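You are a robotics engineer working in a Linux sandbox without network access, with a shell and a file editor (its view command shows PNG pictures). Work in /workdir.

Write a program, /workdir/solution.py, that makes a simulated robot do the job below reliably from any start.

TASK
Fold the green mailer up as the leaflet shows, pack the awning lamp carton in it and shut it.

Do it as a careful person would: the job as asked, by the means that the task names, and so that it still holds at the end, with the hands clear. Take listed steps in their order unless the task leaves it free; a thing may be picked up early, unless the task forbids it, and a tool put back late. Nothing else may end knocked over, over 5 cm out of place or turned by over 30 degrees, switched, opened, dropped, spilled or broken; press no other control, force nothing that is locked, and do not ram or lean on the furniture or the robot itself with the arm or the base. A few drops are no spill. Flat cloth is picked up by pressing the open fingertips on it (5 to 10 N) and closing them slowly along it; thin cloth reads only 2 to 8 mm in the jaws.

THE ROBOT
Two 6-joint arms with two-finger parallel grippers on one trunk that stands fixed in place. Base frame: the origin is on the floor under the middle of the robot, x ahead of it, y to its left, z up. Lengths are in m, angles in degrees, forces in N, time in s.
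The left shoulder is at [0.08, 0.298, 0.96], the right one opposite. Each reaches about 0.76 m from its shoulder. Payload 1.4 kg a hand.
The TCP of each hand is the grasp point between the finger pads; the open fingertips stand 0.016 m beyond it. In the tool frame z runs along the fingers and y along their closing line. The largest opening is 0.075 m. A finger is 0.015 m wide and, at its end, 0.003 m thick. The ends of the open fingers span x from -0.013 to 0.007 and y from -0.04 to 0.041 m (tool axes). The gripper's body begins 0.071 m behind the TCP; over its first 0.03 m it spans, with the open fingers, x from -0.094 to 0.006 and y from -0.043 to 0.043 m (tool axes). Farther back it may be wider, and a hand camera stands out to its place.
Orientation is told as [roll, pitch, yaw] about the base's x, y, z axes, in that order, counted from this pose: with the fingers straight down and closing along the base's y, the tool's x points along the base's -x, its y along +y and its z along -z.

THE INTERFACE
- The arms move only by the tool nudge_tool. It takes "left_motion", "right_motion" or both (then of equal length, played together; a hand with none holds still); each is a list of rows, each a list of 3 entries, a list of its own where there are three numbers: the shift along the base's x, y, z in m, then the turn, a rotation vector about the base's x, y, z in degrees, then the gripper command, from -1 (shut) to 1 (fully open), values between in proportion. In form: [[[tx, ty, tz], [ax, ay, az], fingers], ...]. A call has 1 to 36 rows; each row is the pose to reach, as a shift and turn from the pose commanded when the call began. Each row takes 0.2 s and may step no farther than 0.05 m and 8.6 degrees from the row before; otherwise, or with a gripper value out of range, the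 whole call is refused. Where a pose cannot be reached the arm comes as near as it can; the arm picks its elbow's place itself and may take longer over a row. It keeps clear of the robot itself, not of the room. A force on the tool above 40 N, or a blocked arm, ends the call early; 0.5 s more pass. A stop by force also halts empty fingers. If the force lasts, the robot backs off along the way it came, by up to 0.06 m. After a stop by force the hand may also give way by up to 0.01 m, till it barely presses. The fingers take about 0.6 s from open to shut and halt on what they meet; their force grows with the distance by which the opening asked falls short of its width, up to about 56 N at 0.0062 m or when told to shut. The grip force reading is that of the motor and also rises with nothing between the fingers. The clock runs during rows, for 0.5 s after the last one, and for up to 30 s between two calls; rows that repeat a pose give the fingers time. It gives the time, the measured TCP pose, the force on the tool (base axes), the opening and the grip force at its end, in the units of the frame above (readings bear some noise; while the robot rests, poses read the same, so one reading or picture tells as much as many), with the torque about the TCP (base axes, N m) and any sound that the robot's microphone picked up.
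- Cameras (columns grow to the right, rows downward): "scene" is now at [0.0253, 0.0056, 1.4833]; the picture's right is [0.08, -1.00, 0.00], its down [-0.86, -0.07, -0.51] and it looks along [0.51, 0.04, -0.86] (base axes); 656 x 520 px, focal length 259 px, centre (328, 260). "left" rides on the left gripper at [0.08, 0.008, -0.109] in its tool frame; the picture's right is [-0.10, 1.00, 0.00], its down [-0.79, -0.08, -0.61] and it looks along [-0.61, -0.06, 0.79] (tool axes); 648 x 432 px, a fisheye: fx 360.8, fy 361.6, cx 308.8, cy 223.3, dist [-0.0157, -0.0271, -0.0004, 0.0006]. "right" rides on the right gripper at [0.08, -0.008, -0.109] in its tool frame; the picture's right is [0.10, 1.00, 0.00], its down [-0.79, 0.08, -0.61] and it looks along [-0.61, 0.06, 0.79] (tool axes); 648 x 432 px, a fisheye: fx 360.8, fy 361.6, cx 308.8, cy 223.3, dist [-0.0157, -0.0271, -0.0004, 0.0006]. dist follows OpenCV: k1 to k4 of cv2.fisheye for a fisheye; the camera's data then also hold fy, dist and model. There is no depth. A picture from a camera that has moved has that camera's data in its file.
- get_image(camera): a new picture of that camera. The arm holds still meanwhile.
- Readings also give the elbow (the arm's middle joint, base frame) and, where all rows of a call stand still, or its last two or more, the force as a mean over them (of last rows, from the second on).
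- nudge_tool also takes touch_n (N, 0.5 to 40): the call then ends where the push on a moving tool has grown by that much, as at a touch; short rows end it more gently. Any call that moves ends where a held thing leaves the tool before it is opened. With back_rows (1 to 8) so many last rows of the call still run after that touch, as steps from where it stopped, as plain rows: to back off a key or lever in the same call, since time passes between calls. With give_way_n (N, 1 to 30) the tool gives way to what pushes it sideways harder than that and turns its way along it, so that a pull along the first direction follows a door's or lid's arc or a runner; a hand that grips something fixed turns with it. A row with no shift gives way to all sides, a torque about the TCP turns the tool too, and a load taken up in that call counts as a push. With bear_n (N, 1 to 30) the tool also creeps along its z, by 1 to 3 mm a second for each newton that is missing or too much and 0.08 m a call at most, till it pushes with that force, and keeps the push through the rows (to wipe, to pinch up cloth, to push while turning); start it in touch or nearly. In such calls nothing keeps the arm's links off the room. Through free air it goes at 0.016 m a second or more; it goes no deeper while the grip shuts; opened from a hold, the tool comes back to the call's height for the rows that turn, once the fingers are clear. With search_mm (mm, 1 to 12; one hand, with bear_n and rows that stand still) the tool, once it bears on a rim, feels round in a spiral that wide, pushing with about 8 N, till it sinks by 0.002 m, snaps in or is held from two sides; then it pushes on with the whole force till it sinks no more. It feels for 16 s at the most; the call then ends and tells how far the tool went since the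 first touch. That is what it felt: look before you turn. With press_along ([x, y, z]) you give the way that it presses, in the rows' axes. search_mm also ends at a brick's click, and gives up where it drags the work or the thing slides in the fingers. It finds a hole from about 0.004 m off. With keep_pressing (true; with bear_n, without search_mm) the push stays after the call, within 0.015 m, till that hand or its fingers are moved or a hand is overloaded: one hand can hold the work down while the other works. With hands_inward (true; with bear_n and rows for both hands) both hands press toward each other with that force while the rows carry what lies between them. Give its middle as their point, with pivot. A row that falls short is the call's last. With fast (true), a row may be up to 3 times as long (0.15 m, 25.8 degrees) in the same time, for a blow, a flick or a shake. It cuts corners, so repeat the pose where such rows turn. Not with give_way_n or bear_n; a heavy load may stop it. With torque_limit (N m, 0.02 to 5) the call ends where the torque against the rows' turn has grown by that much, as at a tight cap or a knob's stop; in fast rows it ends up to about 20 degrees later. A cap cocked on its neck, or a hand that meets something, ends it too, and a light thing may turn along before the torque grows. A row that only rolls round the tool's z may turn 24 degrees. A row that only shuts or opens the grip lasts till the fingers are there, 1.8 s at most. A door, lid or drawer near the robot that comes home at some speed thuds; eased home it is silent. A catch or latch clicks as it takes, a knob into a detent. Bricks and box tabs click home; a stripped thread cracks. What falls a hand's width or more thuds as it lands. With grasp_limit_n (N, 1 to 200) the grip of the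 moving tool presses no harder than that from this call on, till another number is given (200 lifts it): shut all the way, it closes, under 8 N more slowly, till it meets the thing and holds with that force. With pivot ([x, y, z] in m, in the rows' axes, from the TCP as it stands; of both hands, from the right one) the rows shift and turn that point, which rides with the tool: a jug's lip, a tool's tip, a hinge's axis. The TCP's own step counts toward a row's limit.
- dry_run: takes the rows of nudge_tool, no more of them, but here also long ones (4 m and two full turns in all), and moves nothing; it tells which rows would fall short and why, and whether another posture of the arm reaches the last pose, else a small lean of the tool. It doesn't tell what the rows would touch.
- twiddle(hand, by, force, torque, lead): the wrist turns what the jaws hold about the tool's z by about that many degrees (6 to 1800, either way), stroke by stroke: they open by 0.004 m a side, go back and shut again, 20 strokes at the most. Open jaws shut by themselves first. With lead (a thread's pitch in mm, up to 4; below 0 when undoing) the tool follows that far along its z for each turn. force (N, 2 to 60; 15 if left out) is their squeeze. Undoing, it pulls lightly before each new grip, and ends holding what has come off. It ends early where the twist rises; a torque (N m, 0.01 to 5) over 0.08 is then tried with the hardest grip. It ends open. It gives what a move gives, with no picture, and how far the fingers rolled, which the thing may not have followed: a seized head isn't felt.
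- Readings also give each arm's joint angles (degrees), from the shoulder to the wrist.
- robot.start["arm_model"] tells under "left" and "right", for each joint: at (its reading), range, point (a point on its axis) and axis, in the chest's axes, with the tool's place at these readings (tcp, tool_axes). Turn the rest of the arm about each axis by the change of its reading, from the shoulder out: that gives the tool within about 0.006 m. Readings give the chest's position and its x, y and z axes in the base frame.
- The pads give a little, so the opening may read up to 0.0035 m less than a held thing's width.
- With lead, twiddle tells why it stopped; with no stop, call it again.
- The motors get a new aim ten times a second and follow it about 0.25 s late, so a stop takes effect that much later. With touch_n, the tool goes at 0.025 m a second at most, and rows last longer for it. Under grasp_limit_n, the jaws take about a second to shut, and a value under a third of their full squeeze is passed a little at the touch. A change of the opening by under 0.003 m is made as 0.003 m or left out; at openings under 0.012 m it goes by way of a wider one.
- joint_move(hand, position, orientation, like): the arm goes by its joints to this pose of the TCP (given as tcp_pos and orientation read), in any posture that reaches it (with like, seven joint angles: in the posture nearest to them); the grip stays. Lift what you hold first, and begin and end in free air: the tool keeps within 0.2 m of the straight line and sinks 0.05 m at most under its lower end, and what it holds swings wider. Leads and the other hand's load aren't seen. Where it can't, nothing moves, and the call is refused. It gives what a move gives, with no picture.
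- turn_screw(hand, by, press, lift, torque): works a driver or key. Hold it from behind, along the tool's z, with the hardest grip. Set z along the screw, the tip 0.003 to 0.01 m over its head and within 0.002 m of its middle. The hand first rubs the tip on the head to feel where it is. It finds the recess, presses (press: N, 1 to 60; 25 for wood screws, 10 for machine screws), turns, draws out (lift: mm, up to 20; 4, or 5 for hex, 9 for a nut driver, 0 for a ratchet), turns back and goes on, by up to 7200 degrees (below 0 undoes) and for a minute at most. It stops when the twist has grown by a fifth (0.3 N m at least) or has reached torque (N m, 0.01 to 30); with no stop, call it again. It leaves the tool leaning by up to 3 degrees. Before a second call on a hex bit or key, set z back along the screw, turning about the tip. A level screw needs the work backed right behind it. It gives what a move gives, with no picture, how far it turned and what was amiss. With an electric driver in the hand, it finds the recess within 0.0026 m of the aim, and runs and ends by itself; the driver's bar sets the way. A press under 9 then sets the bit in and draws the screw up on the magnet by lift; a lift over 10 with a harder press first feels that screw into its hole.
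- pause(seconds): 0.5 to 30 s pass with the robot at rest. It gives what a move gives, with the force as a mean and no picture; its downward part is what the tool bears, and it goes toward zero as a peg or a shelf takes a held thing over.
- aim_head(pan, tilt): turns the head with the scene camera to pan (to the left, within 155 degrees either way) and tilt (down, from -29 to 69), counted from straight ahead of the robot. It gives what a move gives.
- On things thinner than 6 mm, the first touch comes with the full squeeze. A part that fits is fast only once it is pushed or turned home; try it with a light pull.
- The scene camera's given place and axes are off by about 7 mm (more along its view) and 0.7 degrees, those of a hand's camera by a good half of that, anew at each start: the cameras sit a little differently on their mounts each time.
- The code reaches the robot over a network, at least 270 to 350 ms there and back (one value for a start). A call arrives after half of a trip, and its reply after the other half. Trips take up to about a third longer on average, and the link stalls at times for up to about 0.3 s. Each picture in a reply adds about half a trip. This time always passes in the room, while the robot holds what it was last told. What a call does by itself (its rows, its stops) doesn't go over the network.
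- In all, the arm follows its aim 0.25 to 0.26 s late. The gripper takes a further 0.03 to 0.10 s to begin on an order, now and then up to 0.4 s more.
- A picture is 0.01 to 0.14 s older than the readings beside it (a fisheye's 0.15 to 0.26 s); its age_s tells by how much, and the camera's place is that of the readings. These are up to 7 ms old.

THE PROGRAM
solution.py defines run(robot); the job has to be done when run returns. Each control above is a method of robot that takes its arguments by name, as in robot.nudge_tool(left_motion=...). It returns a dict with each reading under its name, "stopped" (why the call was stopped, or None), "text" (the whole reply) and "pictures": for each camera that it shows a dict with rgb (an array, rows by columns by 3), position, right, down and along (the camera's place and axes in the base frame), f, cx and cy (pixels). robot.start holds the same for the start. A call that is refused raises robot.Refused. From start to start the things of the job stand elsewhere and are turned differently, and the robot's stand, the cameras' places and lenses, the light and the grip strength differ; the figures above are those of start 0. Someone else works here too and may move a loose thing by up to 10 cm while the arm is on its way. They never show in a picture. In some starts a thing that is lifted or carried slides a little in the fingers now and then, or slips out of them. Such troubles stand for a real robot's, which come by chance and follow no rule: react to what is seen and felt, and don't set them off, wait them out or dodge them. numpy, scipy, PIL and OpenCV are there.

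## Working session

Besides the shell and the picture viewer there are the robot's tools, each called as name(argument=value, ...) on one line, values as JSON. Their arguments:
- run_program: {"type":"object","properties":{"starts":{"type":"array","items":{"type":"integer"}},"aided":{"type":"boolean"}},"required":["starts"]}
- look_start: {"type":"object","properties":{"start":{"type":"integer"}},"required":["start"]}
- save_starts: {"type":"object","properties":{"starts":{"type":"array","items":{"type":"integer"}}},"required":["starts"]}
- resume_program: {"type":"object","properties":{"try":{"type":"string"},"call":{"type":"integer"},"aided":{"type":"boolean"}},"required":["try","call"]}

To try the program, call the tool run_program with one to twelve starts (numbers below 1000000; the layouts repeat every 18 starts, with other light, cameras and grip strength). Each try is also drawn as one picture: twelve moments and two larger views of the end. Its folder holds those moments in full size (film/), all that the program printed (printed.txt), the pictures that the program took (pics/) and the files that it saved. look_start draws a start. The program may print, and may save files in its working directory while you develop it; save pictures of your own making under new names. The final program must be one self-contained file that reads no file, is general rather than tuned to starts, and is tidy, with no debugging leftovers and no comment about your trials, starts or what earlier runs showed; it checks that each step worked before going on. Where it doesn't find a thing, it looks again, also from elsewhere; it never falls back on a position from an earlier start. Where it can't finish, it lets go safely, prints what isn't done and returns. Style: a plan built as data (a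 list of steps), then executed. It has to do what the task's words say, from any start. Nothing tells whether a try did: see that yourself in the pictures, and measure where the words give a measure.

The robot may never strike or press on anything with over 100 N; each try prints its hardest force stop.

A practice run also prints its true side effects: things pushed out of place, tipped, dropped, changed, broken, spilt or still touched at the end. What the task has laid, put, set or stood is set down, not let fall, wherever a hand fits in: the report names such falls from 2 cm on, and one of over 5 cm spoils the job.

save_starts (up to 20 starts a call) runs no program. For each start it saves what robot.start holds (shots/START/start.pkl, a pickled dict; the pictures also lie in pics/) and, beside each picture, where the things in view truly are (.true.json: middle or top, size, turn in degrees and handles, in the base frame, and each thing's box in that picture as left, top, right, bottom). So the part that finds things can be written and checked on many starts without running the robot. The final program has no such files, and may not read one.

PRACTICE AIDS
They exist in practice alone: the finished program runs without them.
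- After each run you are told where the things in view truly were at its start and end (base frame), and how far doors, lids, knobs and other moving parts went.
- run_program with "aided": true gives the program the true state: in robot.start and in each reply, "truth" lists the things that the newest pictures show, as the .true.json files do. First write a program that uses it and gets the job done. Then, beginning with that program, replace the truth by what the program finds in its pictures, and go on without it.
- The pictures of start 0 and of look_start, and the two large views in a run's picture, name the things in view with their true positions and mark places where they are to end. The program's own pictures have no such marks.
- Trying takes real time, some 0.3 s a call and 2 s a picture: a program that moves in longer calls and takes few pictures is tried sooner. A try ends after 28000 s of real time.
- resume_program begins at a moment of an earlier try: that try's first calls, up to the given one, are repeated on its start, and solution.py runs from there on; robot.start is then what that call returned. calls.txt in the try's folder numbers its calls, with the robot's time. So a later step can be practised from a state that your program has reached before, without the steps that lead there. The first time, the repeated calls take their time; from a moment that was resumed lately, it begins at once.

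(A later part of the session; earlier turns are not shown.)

```bash
cd /workdir; ls; wc -l src/* exp/* sim/* tools/*
```

```text
exp
out
pics
runs
shots
sim
solution.py
src
start0
tools
    36 src/body.py
    35 src/cam.py
   128 src/fit.py
   133 src/kin.py
    67 src/model.py
   123 src/motion.py
    48 src/mount.py
    33 exp/basic.py
    34 exp/e1.py
    27 exp/e2.py
    31 exp/e3.py
    33 exp/e4.py
    48 exp/e5.py
    39 exp/e6.py
    61 exp/e7.py
    44 exp/e8.py
    31 exp/e9.py
     1 exp/fs.py
   113 exp/hands.py
    71 exp/job.py
    25 exp/m1.py
   274 exp/steps.py
    13 sim/run.py
   179 sim/world.py
     2 tools/build.sh
     3 tools/bx.sh
    29 tools/dev.py
    17 tools/fake.py
     2 tools/lg.sh
    16 tools/mont.py
    46 tools/t_clear.py
    15 tools/t_col.py
    22 tools/t_fit.py
    14 tools/t_layouts.py
    13 tools/t_lean.py
    19 tools/t_mount.py
    20 tools/t_outline.py
    13 tools/t_probe.py
  1858 total
```

```bash
cd /workdir; cat src/model.py src/motion.py
```

```text
# The mailer's frame: origin on the table under the middle of its floor, u to the right, v toward the lid, z up.
CARD = 0.003
HALF_U, HALF_V, WALL = 0.1083, 0.0665, 0.063
EAR_U, WING_U, TOP_U, INNER_U, END_U = 0.105, 0.0965, 0.1713, 0.1782, 0.2392
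LID_V, FLAP_V, END_V = 0.1294, 0.2591, 0.3153


def both_halves(points):
    return points + [(-u, v) for u, v in points[::-1]]


def make_panels():
    """name: (parent, point on the crease, direction of the crease, outline in the flat blank)"""
    panels = {
        "floor": (None, (0, 0), (1, 0), both_halves([(HALF_U, -HALF_V), (HALF_U, HALF_V)])),
        "front": ("floor", (0, -HALF_V), (-1, 0), both_halves(
            [(0.003, -0.119), (0.008, -0.1225), (0.0108, -LID_V), (EAR_U, -LID_V), (EAR_U, -HALF_V)])),
        "back": ("floor", (0, HALF_V), (1, 0), both_halves([(EAR_U, HALF_V), (EAR_U, LID_V)])),
        "lid": ("back", (0, LID_V), (1, 0), both_halves([(WING_U, LID_V), (WING_U, FLAP_V)])),
        "flap": ("lid", (0, FLAP_V), (1, 0), both_halves(
            [(0.0925, FLAP_V), (0.0918, 0.299), (0.0888, 0.3065), (0.083, 0.3122), (0.075, END_V)])),
    }
    ear = [(EAR_U, 0.0695), (0.162, 0.0695), (0.1674, 0.0745), (0.1674, 0.1118), (0.145, 0.1243), (EAR_U, 0.1272)]
    wing = [(WING_U, 0.133), (0.106, 0.1343), (0.1175, 0.1408), (0.131, 0.155), (0.141, 0.170), (0.1507, 0.188),
            (0.1507, 0.233), (WING_U, 0.2527)]
    for side, s in MIRROR.items():
        def add(name, parent, crease, outline):
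            panels[f"{side} {name}"] = (parent, (s * crease, 0), (0, -s), [(s * u, v) for u, v in outline])
        add("front ear", "front", EAR_U, [(u, -v) for u, v in ear])
        add("back ear", "back", EAR_U, ear)
        add("outer", "floor", HALF_U, [(HALF_U, -HALF_V), (TOP_U, -HALF_V), (TOP_U, HALF_V), (HALF_U, HALF_V)])
        add("top", f"{side} outer", TOP_U, [(TOP_U, -0.0635), (INNER_U, -0.0635), (INNER_U, 0.0635), (TOP_U, 0.0635)])
        add("inner", f"{side} top", INNER_U, [(INNER_U, -0.0632), (END_U, -0.0602), (END_U, 0.0602), (INNER_U, 0.0632)])
        add("wing", "lid", WING_U, wing)
    return panels


PANELS = make_panels()


def fold(angles):
    """Where each panel of the flat blank gets to, for crease angles in degrees."""
    placed = {"floor": np.eye(4)}
    for name, (parent, point, axis, _) in PANELS.items():
        if parent:
            R, pivot = turn(vec(*axis, 0) * np.radians(angles.get(name, 0.0))), vec(*point, CARD / 2)
            placed[name] = placed[parent] @ pose(R, pivot - R @ pivot)
    return placed


def trace_outline(outline, step=0.005):
    """Points along an outline with the outward direction at each, and the closed outline in short pieces."""
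    corners = np.array(outline, float)
    following = np.roll(corners, -1, 0)
    sense = np.sign(np.sum(corners[:, 0] * following[:, 1] - corners[:, 1] * following[:, 0]))
    points, outward, ring = [], [], []
    for a, b in zip(corners, following):
        n, d = max(1, round(np.linalg.norm(b - a) / step)), unit(b - a)
        points += [a + (b - a) * (i + 0.5) / n for i in range(n)]
        outward += [sense * vec(d[1], -d[0])] * n
        ring += [a + (b - a) * i / n for i in range(0, n, 3)]
    return [np.column_stack([x, np.full(len(x), z)]) for x, z in ((points, CARD / 2), (outward, 0), (ring, CARD / 2))]


OUTLINES = {name: trace_outline(panel[3]) for name, panel in PANELS.items()}


UP, RIGHT, AWAY = vec(0, 0, 1), vec(1, 0, 0), vec(0, 1, 0)
OPEN, TIP = 0.075, 0.0155
JOINT_FRICTION = np.radians([0.4, 0.88, 0.95, 1.05, 0.95, 1.0])
JOINT_STIFFNESS = vec(75, 75, 75, 13, 13, 10)


class Way:
    """A point on a hand's way: the tool's pose, the opening, and the force and moment with which the fingertips push."""

    def __init__(self, T, opening, push=(0, 0, 0), twist=(0, 0, 0)):
        self.T, self.opening, self.push, self.twist = T, opening, vec(*push), vec(*twist)

    def carried(self, M):
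        return Way(M @ self.T, self.opening, M[:3, :3] @ self.push, M[:3, :3] @ self.twist)

    def but(self, shift=(0, 0, 0), **changes):
        return Way(**{**vars(self), "T": pose(p=shift) @ self.T, **changes})

    def toward(self, other, t):
        return Way(blend(self.T, other.T, t), other.opening if other.opening == 0 else
                   (1 - t) * self.opening + t * other.opening,
                   (1 - t) * self.push + t * other.push, (1 - t) * self.twist + t * other.twist)


def way(tip, R, opening, finger=None, push=(0, 0, 0), twist=(0, 0, 0)):
    """The fingertips' middle at `tip`, or the inner edge of the end of the finger that lies toward `finger`."""
    across = 0 if finger is None else np.sign(R[:, 1] @ finger) * opening / 2
    return Way(pose(R, tip - R @ vec(0, across, TIP)), opening, push, twist)


def leaning(toward, degrees, camera):
    """Tool axes with the wrist leaning from the vertical toward a level direction."""
    a = np.radians(degrees)
    return aim(-np.sin(a) * unit(toward) - np.cos(a) * UP, camera)


def about(point, axis, degrees):
    R = turn(unit(axis) * np.radians(degrees))
    return pose(R, point - R @ point)


class Arm:
    """One arm: what it was told, what it reads, and how its true joint angles differ from those."""

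    def __init__(self, side, reply):
        self.side, self.out = side, MIRROR[side] * RIGHT
        self.offset = np.zeros(6)
        self.note(reply)
        self.asked = self.opening
        self.restart(reply)

    def note(self, reply):
        self.joints = solve(self.side, read_pose(reply, self.side))[0]
        self.opening, self.squeeze = reply[self.side + "_opening"], reply[self.side + "_gripper_force"]

    def restart(self, reply):
        self.command, self.want = read_pose(reply, self.side), self.joints
        self.lead, self.push, self.twist = np.zeros(6), np.zeros(3), np.zeros(3)

    def measured(self):
        return forward(self.side, self.joints + self.offset)

    def wanted(self):
        return Way(forward(self.side, self.want + self.offset), self.asked, self.push, self.twist)

    def command_for(self, goal):
        """The pose to command so that the soft joints, against their friction, bring the tool to the goal."""
        q = np.clip(solve(self.side, goal.T)[0] - self.offset, JOINT_LOW, JOINT_HIGH)
        self.lead = np.clip(self.lead + (q - self.want) / np.radians(0.25), -1, 1)
        self.want, self.asked, self.push, self.twist = q, goal.opening, goal.push, goal.twist
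        wrench = np.r_[goal.push, goal.twist + np.cross(TIP * goal.T[:3, 2], goal.push)]
        q = q + JOINT_FRICTION * self.lead + jacobian(self.side, q).T @ wrench / JOINT_STIFFNESS
        return forward(self.side, np.clip(q, JOINT_LOW, JOINT_HIGH))


class Rig:
    """The robot's two arms."""

    def __init__(self, robot):
        self.robot, self.reply = robot, robot.start
        self.arms = {side: Arm(side, robot.start) for side in SIDES}

    def note(self, reply):
        self.reply = reply
        for arm in self.arms.values():
            arm.note(reply)
            if reply["stopped"]:
                arm.restart(reply)

    def other(self, arm):
        return self.arms["left" if arm.side == "right" else "right"]

    def move(self, ways, step=0.04, degrees=7.5, grip=None):
        """Takes each arm through its list of ways, given in the base frame; tells whether it got through unstopped."""
        count = max(map(len, ways.values()))
        ways = {arm: [arm.wanted()] + path + path[-1:] * (count - len(path)) for arm, path in ways.items()}
        rows = {arm: [] for arm in ways}
        last = {arm: arm.command for arm in ways}

        def parts(pairs, length, angle):
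            return max(int(max(d / length, np.degrees(a) / angle)) + 1 for d, a in (gap(A, B) for A, B in pairs))

        for k in range(count):
            n = parts([(path[k].T, path[k + 1].T) for path in ways.values()], step, degrees)
            for i in range(n):
                goals = {arm: arm.command_for(path[k].toward(path[k + 1], (i + 1) / n)) for arm, path in ways.items()}
                m = parts([(last[arm], goals[arm]) for arm in ways], 0.049, 8.4)
                for arm in ways:
                    rows[arm] += [(blend(last[arm], goals[arm], (j + 1) / m), arm.asked) for j in range(m)]
                last = goals
        for k in range(0, max(map(len, rows.values())), 36):
            motions = {"grasp_limit_n": grip} if grip else {}
            for arm in ways:
                C, arm.command = arm.command, rows[arm][k:k + 36][-1][0]
                motions[arm.side + "_motion"] = [
                    [(T[:3, 3] - C[:3, 3]).tolist(), np.degrees(rotvec(T[:3, :3] @ C[:3, :3].T)).tolist(),
                     float(np.clip(2 * opening / OPEN - 1, -1, 1))] for T, opening in rows[arm][k:k + 36]]
            self.note(self.robot.nudge_tool(**motions))
            if self.reply["stopped"]:
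                return False
        return True
```

```bash
cd /workdir; cat exp/steps.py exp/m1.py
```

```text
def crease(name, angles={}):
    """A panel's crease in the mailer's frame: a point on it, and its direction."""
    parent, point, axis, _ = PANELS[name]
    M = fold(angles)[parent]
    return apply(M, vec(*point, CARD / 2)), M[:3, :3] @ vec(*axis, 0)


def steps(a, b, size):
    return np.linspace(a, b, int(np.ceil(abs(b - a) / size)) + 1)[1:]


def along(w, distance):
    return w.but(shift=distance * w.T[:3, 2])


def slack(w):
    return w.but(push=(0, 0, 0), twist=(0, 0, 0))


def place_at(x, y, yaw):
    return pose(rz(np.radians(yaw)), (x, y, 0.74))


def room(job, arm, w, other=None):
    """How much room an arm has at a way: to its joints' limits, the robot's body, the table and the other arm."""
    q, turning = solve(arm.side, job.box @ w.T)
    centres = balls(arm.side, q, w.opening)
    over_table = (centres[:, 2] - BALL_RADIUS - job.box[2, 3])[BALL_SPREAD[:, 1] == 0].min()
    found = [turning * 0.15, body_clearance(arm.side, centres), over_table]
    if other is not None:
        found.append(arm_clearance(centres, balls(other.side, other.want + other.offset, other.opening)))
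    return min(found)


def first_with_room(job, arm, options, make, need=0.01):
    """The first option whose ways leave the arm room enough, else the one that leaves most."""
    rooms = []
    for option in options:
        rooms.append(min(room(job, arm, w, job.other(arm)) for w in make(option)))
        if rooms[-1] >= need:
            break
    if max(rooms) < need or len(rooms) > 1: print('   option', options[int(np.argmax(rooms))], round(max(rooms), 3))
    return options[int(np.argmax(rooms))]


def travel(job, arm, goal, height=0.11):
    """Up, across and down to a way."""
    lift = lambda w: w.but(shift=UP * max(0, height - w.T[2, 3]))
    job.go(arm, lift(slack(job.now(arm))), lift(goal), goal, step=0.047, degrees=8.2)


def park(job, arm):
    here = slack(job.now(arm))
    goal = way(vec(0.33, -0.46 * MIRROR[arm.side], 0.93), leaning(vec(-1, 0, 0), 0, vec(-1, 0, 0)), OPEN).carried(inverse(job.box))
    job.go(arm, here.but(shift=UP * max(0, 0.12 - here.T[2, 3])), goal, step=0.047, degrees=8.2)


def pry(job, arm, name, root, out, length, camera, slants=range(0, 41, 4)):
    """Starts a flat panel: one finger holds its root down, the other lifts its end by friction."""
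    def at(r, z, lean, opening, push=(0, 0, 0)):
        a = np.radians(slant)
        return way(root + r * out + (z + 0.006 * abs(np.sin(a))) * UP, leaning(out, lean, camera) @ ry(-a), opening, -out, push)

    def extremes(option):
        nonlocal slant
        slant = option
        return [at(start, z, lean, OPEN) for z, lean in ((0, 2), (0.06, 2), (0.0, -40), (0.04, -40))]

    start, slant = length + 0.004 - OPEN, 0
    slant = first_with_room(job, arm, slants, extremes)
    travel(job, arm, at(start, 0.05, 2, OPEN))
    job.look(arm)
    job.go(arm, at(start, 0.02, 2, OPEN), step=0.02)
    job.look(arm)
    down = at(start, 0.003, 2, OPEN, -14 * UP)
    job.go(arm, at(start, 0.008, 2, OPEN), slack(down), down.but(push=-5 * UP), down.but(push=-10 * UP), down, down, step=0.005)
    job.go(arm, *[down.but(opening=length - 0.002)] * 3, grip=200)
    width = arm.opening
    start += (OPEN - width) / 2
    tilted = [at(start, 0.003 + 0.0025 * np.sin(np.radians(a)), -a, width, -14 * UP).but(opening=0) for a in np.linspace(0, 40, 11)]
    job.go(arm, *tilted, grip=6)
    job.show('tilted')
    job.go(arm, at(start, 0.008, -40, width).but(opening=OPEN), at(start, 0.04, -40, width).but(opening=OPEN), at(start, 0.07, -10, OPEN), grip=200)
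    job.show('pried ' + name)


def hold(job, arm, spot, postures, force=10):
    """Presses the floor down with shut fingers; a posture is (bearing of the camera from the robot's side outward, lean)."""
    def make(posture):
        a = np.radians(posture[0])
        camera = np.sin(a) * arm.out - np.cos(a) * AWAY
        return way(spot + 0.004 * UP, leaning(camera, posture[1], camera), 0)

    w = make(first_with_room(job, arm, postures, lambda p: [make(p), make(p).but(shift=0.08 * UP)]))
    travel(job, arm, w.but(shift=0.07 * UP, opening=OPEN), 0.13)
    job.look(arm)
    job.go(arm, w.but(shift=0.07 * UP), w.but(shift=0.02 * UP), w, w.but(push=-0.5 * force * UP), w.but(push=-force * UP), step=0.015)
    job.show('holds')


def let_go(job, arm):
    here = job.now(arm)
    job.go(arm, here.but(push=0.5 * here.push), slack(here), slack(here).but(shift=0.03 * UP), slack(here).but(shift=0.12 * UP))


def spring(name, angle):
    """The moment with which a crease pushes back when it is first folded to an angle."""
    length = {"front": 0.21, "back": 0.21, "lid": 0.19, "flap": 0.185, "ear": 0.058, "outer": 0.133, "wing": 0.12, "inner": 0.127}
    return STIFFNESS * length[name.split()[-1]] * np.radians(angle - 0.62 * max(0, angle - 15))


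STIFFNESS = 1.1
FINGER_PROFILE = np.array([(-0.07, -0.094, 0.027), (-0.055, -0.075, 0.025), (-0.033, -0.045, 0.016), (-0.0111, -0.026, 0.0073), (0.016, -0.0076, 0.0025)])
SHUT_FINGERS = np.array([(x, side * np.interp(z, *FINGER_PROFILE[:, [0, 2]].T), z - TIP) for z in np.linspace(-0.07, 0.016, 44)
                         for x in np.linspace(np.interp(z, *FINGER_PROFILE[:, :2].T), 0.006, 9) for side in (-1, 1)])


def inside(name, points):
    """Which points of the flat blank lie on a panel."""
    hull = cv2.convexHull(np.float32(PANELS[name][3]))[:, 0]
    edges, to = np.roll(hull, -1, 0) - hull, points[:, None, :2] - hull
    return np.all(edges[:, 0] * to[..., 1] - edges[:, 1] * to[..., 0] >= 0, axis=1)


def behind(names, angles, point, R):
    """Where the tip of shut fingers is when they touch panels from outside, as near to a point of the first as can be."""
    placed = fold(angles)
    tip, normal = apply(placed[names[0]], point), placed[names[0]][:3, 2]
    sunk = 0.0
    for name in names:
        points = apply(inverse(placed[name]), tip + SHUT_FINGERS @ R.T)
        sunk = max([sunk, *points[inside(name, points), 2]])
    return tip - sunk * normal, normal


def sweep(job, arm, name, near, far, postures, to, also=()):
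    """Shut fingers get behind a panel and fold it. They touch at `near`, or toward `far` while the table is in the way."""
    job.refresh()
    pivot, axis = crease(name, job.angle)

    def at(angle, R, loaded=True):
        for t in np.linspace(0, 1, 13):
            tip, normal = behind((name, *also), {**job.angle, name: angle}, vec(*near, 0) * (1 - t) + t * vec(*far, 0), R)
            if tip[2] >= 0.005:
                break
        lever = max(np.cross(tip - pivot, normal) @ axis, 0.035)
        return way(np.maximum(tip, (-1, -1, 0.004)), R, 0, push=loaded * normal * spring(name, angle) / lever)

    start = job.angle[name]
    M = fold(job.angle)[name]
    outward = M[:3, :3] @ unit(vec(*far, 0) - vec(*near, 0))
    flat = M[2, 2] > 0.85
    aside = unit(outward * (1, 1, 0)) if flat else unit(0.6 * outward - M[:3, 2] * (1, 1, 0))
    k = first_with_room(job, arm, range(len(postures)), lambda k: [w for R in [postures[k]] for w in (
        at(start, R).but(shift=0.02 * aside), at(start, R).but(shift=0.02 * aside + 0.06 * UP), at(80, R), at(to, R))])
    R = postures[k]
    under = at(start, R, False)
    travel(job, arm, under.but(shift=0.025 * aside + 0.05 * UP, opening=OPEN), 0.12)
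    job.look(arm)
    path = [at(a, R) for a in steps(start, to, 7)]
    job.go(arm, *[under.but(shift=a * aside + b * UP) for a, b in ((0.025, 0.05), (0.022, 0.015), (0.016, 0.003), (0.007, 0), (0, 0))], *path, path[-1], step=0.015)
    job.show('swept ' + name)
    rest = 0.62 * (min(to, 130) - 15) - 10
    free = at(rest, R, False)
    job.go(arm, *[at(a, R, False) for a in steps(to, rest, 25)], along(free, -0.03).but(shift=0.01 * UP), along(free, -0.04).but(shift=0.06 * UP), step=0.02)
    job.show('left')


def slanted(R, slants):
    return [R @ ry(-np.radians(a)) for a in slants]


def on_ear(name, angles, d):
    """The point on an ear's top edge at a distance from its crease."""
    side, end = name.split()[:2]
    return apply(fold(angles)[name], vec(MIRROR[side] * (EAR_U + d), (0.1272 - 0.07 * d) * (1 if end == "back" else -1), CARD / 2))


def raise_back(job, arm, stay):
    """The far finger pushes the back wall up by its ear's top edge; to stay, the near finger lands on the front ear."""
    job.refresh()
    name = arm.side + " back ear"
    pivot, axis = crease("back")

    def at(wall, posture, loaded=True, opening=OPEN):
        angles = {**job.angle, "back": wall}
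        tip = on_ear(name, angles, 0.032)
        R = rx(np.radians(posture[1])) @ leaning(arm.out, posture[0], arm.out)
        push = unit(np.cross(axis, tip - pivot) * 0.5 / 0.068 - fold(angles)["back"][:3, 1])
        push *= loaded * (spring("back", wall) + 0.03) / (np.cross(tip - pivot, push) @ axis)
        return way(tip, R, opening, AWAY, push)

    start = job.angle["back"]
    posture = first_with_room(job, arm, [(a, b) for b in (0, 8, 16) for a in (10, 20)], lambda p: [
        at(start, p).but(shift=0.015 * AWAY), at(start, p).but(shift=0.015 * AWAY + 0.06 * UP), at(90, p)])
    first = at(start, posture, False)
    clear = fold(job.angle)["back"][:3, 1] * 0.012
    travel(job, arm, first.but(shift=clear + 0.05 * UP))
    job.look(arm)
    path = [at(a, posture) for a in steps(start, 94, 6)]
    job.go(arm, first.but(shift=clear + 0.02 * UP), first.but(shift=clear), first, *path, path[-1], step=0.015)
    job.show('wall up')
    if not stay:
        job.go(arm, *[at(a, posture, False) for a in steps(90, 30, 15)], at(30, posture, False).but(shift=0.07 * UP))
        job.show('left')
        return
    R = leaning(arm.out, posture[0], arm.out)
    middle = (on_ear(name, {**job.angle, "back": 90}, 0.032) + on_ear(arm.side + " front ear", {**job.angle, "front": 90}, 0.032)) / 2
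    down = way(middle, R, 0.064, push=-12 * UP)
    job.go(arm, path[-1].but(push=path[-1].push - 3 * UP), down.but(opening=0.07, push=-8 * UP), down, down, grip=200)
    job.show('on ears')


def ear_hold(name, angles, slant, opening):
    """A hand about a back ear, its fingers slanting from the ear's length toward the wall's top."""
    M, s = fold(angles)[name], MIRROR[name.split()[0]]
    a = np.radians(slant)
    R = M[:3, :3] @ aim(vec(-s * np.cos(a), -np.sin(a), 0), vec(s * np.sin(a), -np.cos(a), 0))
    return way(apply(M, vec(s * (EAR_U + 0.04), HALF_V + 0.03, CARD / 2)) + 0.008 * R[:, 2], R, opening)


def drag(job, arm, goal):
    job.refresh()
    name = arm.side + " back ear"
    slant = first_with_room(job, arm, range(36, -1, -4), lambda g: [along(ear_hold(name, job.angle, g, 0.04), -d) for d in (0, 0.06)])
    travel(job, arm, along(ear_hold(name, job.angle, slant, OPEN), -0.06))
    job.look(arm)
    around = ear_hold(name, job.angle, slant, 0.04)
    held = around.but(opening=0)
    job.go(arm, along(around, -0.04), around, held, held, held, step=0.02, grip=30)
    job.show('pinched')
    held = held.carried(inverse(job.box) @ goal)
    job.go(arm, held, step=0.015, degrees=4)
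    job.go(arm, held.but(opening=0.04), held.but(opening=0.04), along(held, -0.06).but(opening=0.04), grip=200)
    job.refresh()
    job.show('dragged')


def roll(job, arm):
    """One finger rolls the inner wall over the ears and down while the other stays outside; then they squeeze it home."""
    job.refresh()
    outer, top, inner = (f"{arm.side} {n}" for n in ("outer", "top", "inner"))
    s, v = MIRROR[arm.side], -0.03
    a0, t0, i0 = (job.angle[n] for n in (outer, top, inner))

    def at(turned, slant, loaded=True):
        rise = min(90.0, turned - t0 - i0)
        share = (turned - rise - t0 - i0) / (180 - t0 - i0)
        M = fold({outer: rise, top: t0 + share * (90 - t0), inner: i0 + share * (90 - i0)})[inner]
        tip = apply(M, vec(s * (INNER_U + 0.042), v, 0)) + arm.out * np.interp(turned, (90, 180), (0.0025, 0))
        lean = np.interp(turned, (165, 205), (35, 0))
        opening = 0.06 if turned < 170 else min(0.06, (HALF_U + CARD / 2 - s * tip[0]) / np.cos(np.radians(lean)))
        push = M[:3, 2] * np.interp(turned, (60, 130, 270), (0.8, 1.5, 3)) * loaded
        if turned > 180:
            push = push * (0, 0, 1) - 0.5 * UP
        return way(tip, leaning(arm.out, lean, -AWAY) @ ry(-np.radians(slant)), opening, -arm.out, push)

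    start = a0 + t0 + i0
    slant = first_with_room(job, arm, range(6, 31, 4), lambda g: [at(a, g) for a in (start, 170, 205, 270)])
    first = at(start, slant, False)
    travel(job, arm, first.but(shift=0.025 * arm.out + 0.03 * UP, opening=OPEN), 0.14)
    job.look(arm)
    job.go(arm, first.but(shift=0.02 * arm.out), first, *[at(a, slant) for a in steps(start, 180, 7)], step=0.015, grip=20)
    job.show('over')
    job.go(arm, *[at(a, slant) for a in steps(180, 225, 6)], step=0.015)
    job.show('half')
    job.go(arm, *[at(a, slant) for a in steps(225, 270, 6)], *[at(270, slant).but(opening=0)] * 3, step=0.015)
    job.show('squeezed')
    done = at(270, slant, False)
    done = done.but(opening=0.035)
    job.go(arm, done, done, done.but(shift=0.07 * UP), grip=200)
    job.show('rolled')
def plan(job):
    s='left' if job.box[1,3]>0 else 'right'; s=job.memo.setdefault('side',s); L=job.arms[s]; R=job.other(L); o=L.out; m=MIRROR[s]; t=R.side
    across=[(b,l) for l in (25,35,45) for b in (90,70,50,30)]
    def flap(a): g=MIRROR[a.side]; return (sweep,a,a.side+' outer',(g*0.158,-0.03),(g*0.238,-0.03),slanted(leaning(a.out,40,-AWAY),range(8,41,4)),92,(a.side+' top',a.side+' inner'))
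    def front_ear(a): g=MIRROR[a.side]; return (sweep,a,a.side+' front ear',(g*0.148,-0.1),(g*0.166,-0.1),[leaning(a.out,l,a.out) for l in (35,25,15)],138)
    def pry_flap(a): return (pry,a,a.side+' inner',a.out*INNER_U-0.04*AWAY,a.out,0.061,-AWAY,range(12,41,4))
    return [(park,R),
      (pry,L,s+' back ear',o*EAR_U+0.093*AWAY,o,0.0624,-AWAY),
      (hold,R,-0.05*o-0.015*AWAY,across),
      (sweep,L,s+' back ear',(m*0.147,0.093),(m*0.1665,0.093),slanted(leaning(o,40,-AWAY),range(0,41,4)),138),
      (raise_back,L,False),(let_go,R),(park,R),
      (drag,L,place_at(0.37,np.clip(job.box[1,3],-0.2,0.2),-90)),
      (pry,L,'front',0.04*o-HALF_V*AWAY,-AWAY,0.0629,-o,(0,)), pry_flap(L),
      (hold,R,-0.06*o+0.02*AWAY,across),
      (sweep,L,'front',(m*0.04,-0.109),(m*0.04,-0.1285),[leaning(-AWAY,l,-o) for l in (35,30,25)],138),
      front_ear(L), flap(L), (let_go,R),(park,L), pry_flap(R), (park,R),
      (hold,L,0.05*o,[(0,0),(0,10),(0,20)]),
      front_ear(R),
      (sweep,R,t+' back ear',(-m*0.147,0.105),(-m*0.1665,0.105),slanted(leaning(-o,45,-AWAY),range(20,41,4)),138),
      flap(R),(raise_back,R,True),(let_go,L),(roll,L),
      (let_go,R),(park,R),(hold,L,0.06*o-0.035*AWAY,[(0,8)]),(roll,R)]
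def main(job):
    P=plan(job); a,b=globals().get('RANGE',(0,99))
    for k,(f,*args) in list(enumerate(P))[a:b]:
        print('==',k,f.__name__,args[0].side); f(job,*args)
```

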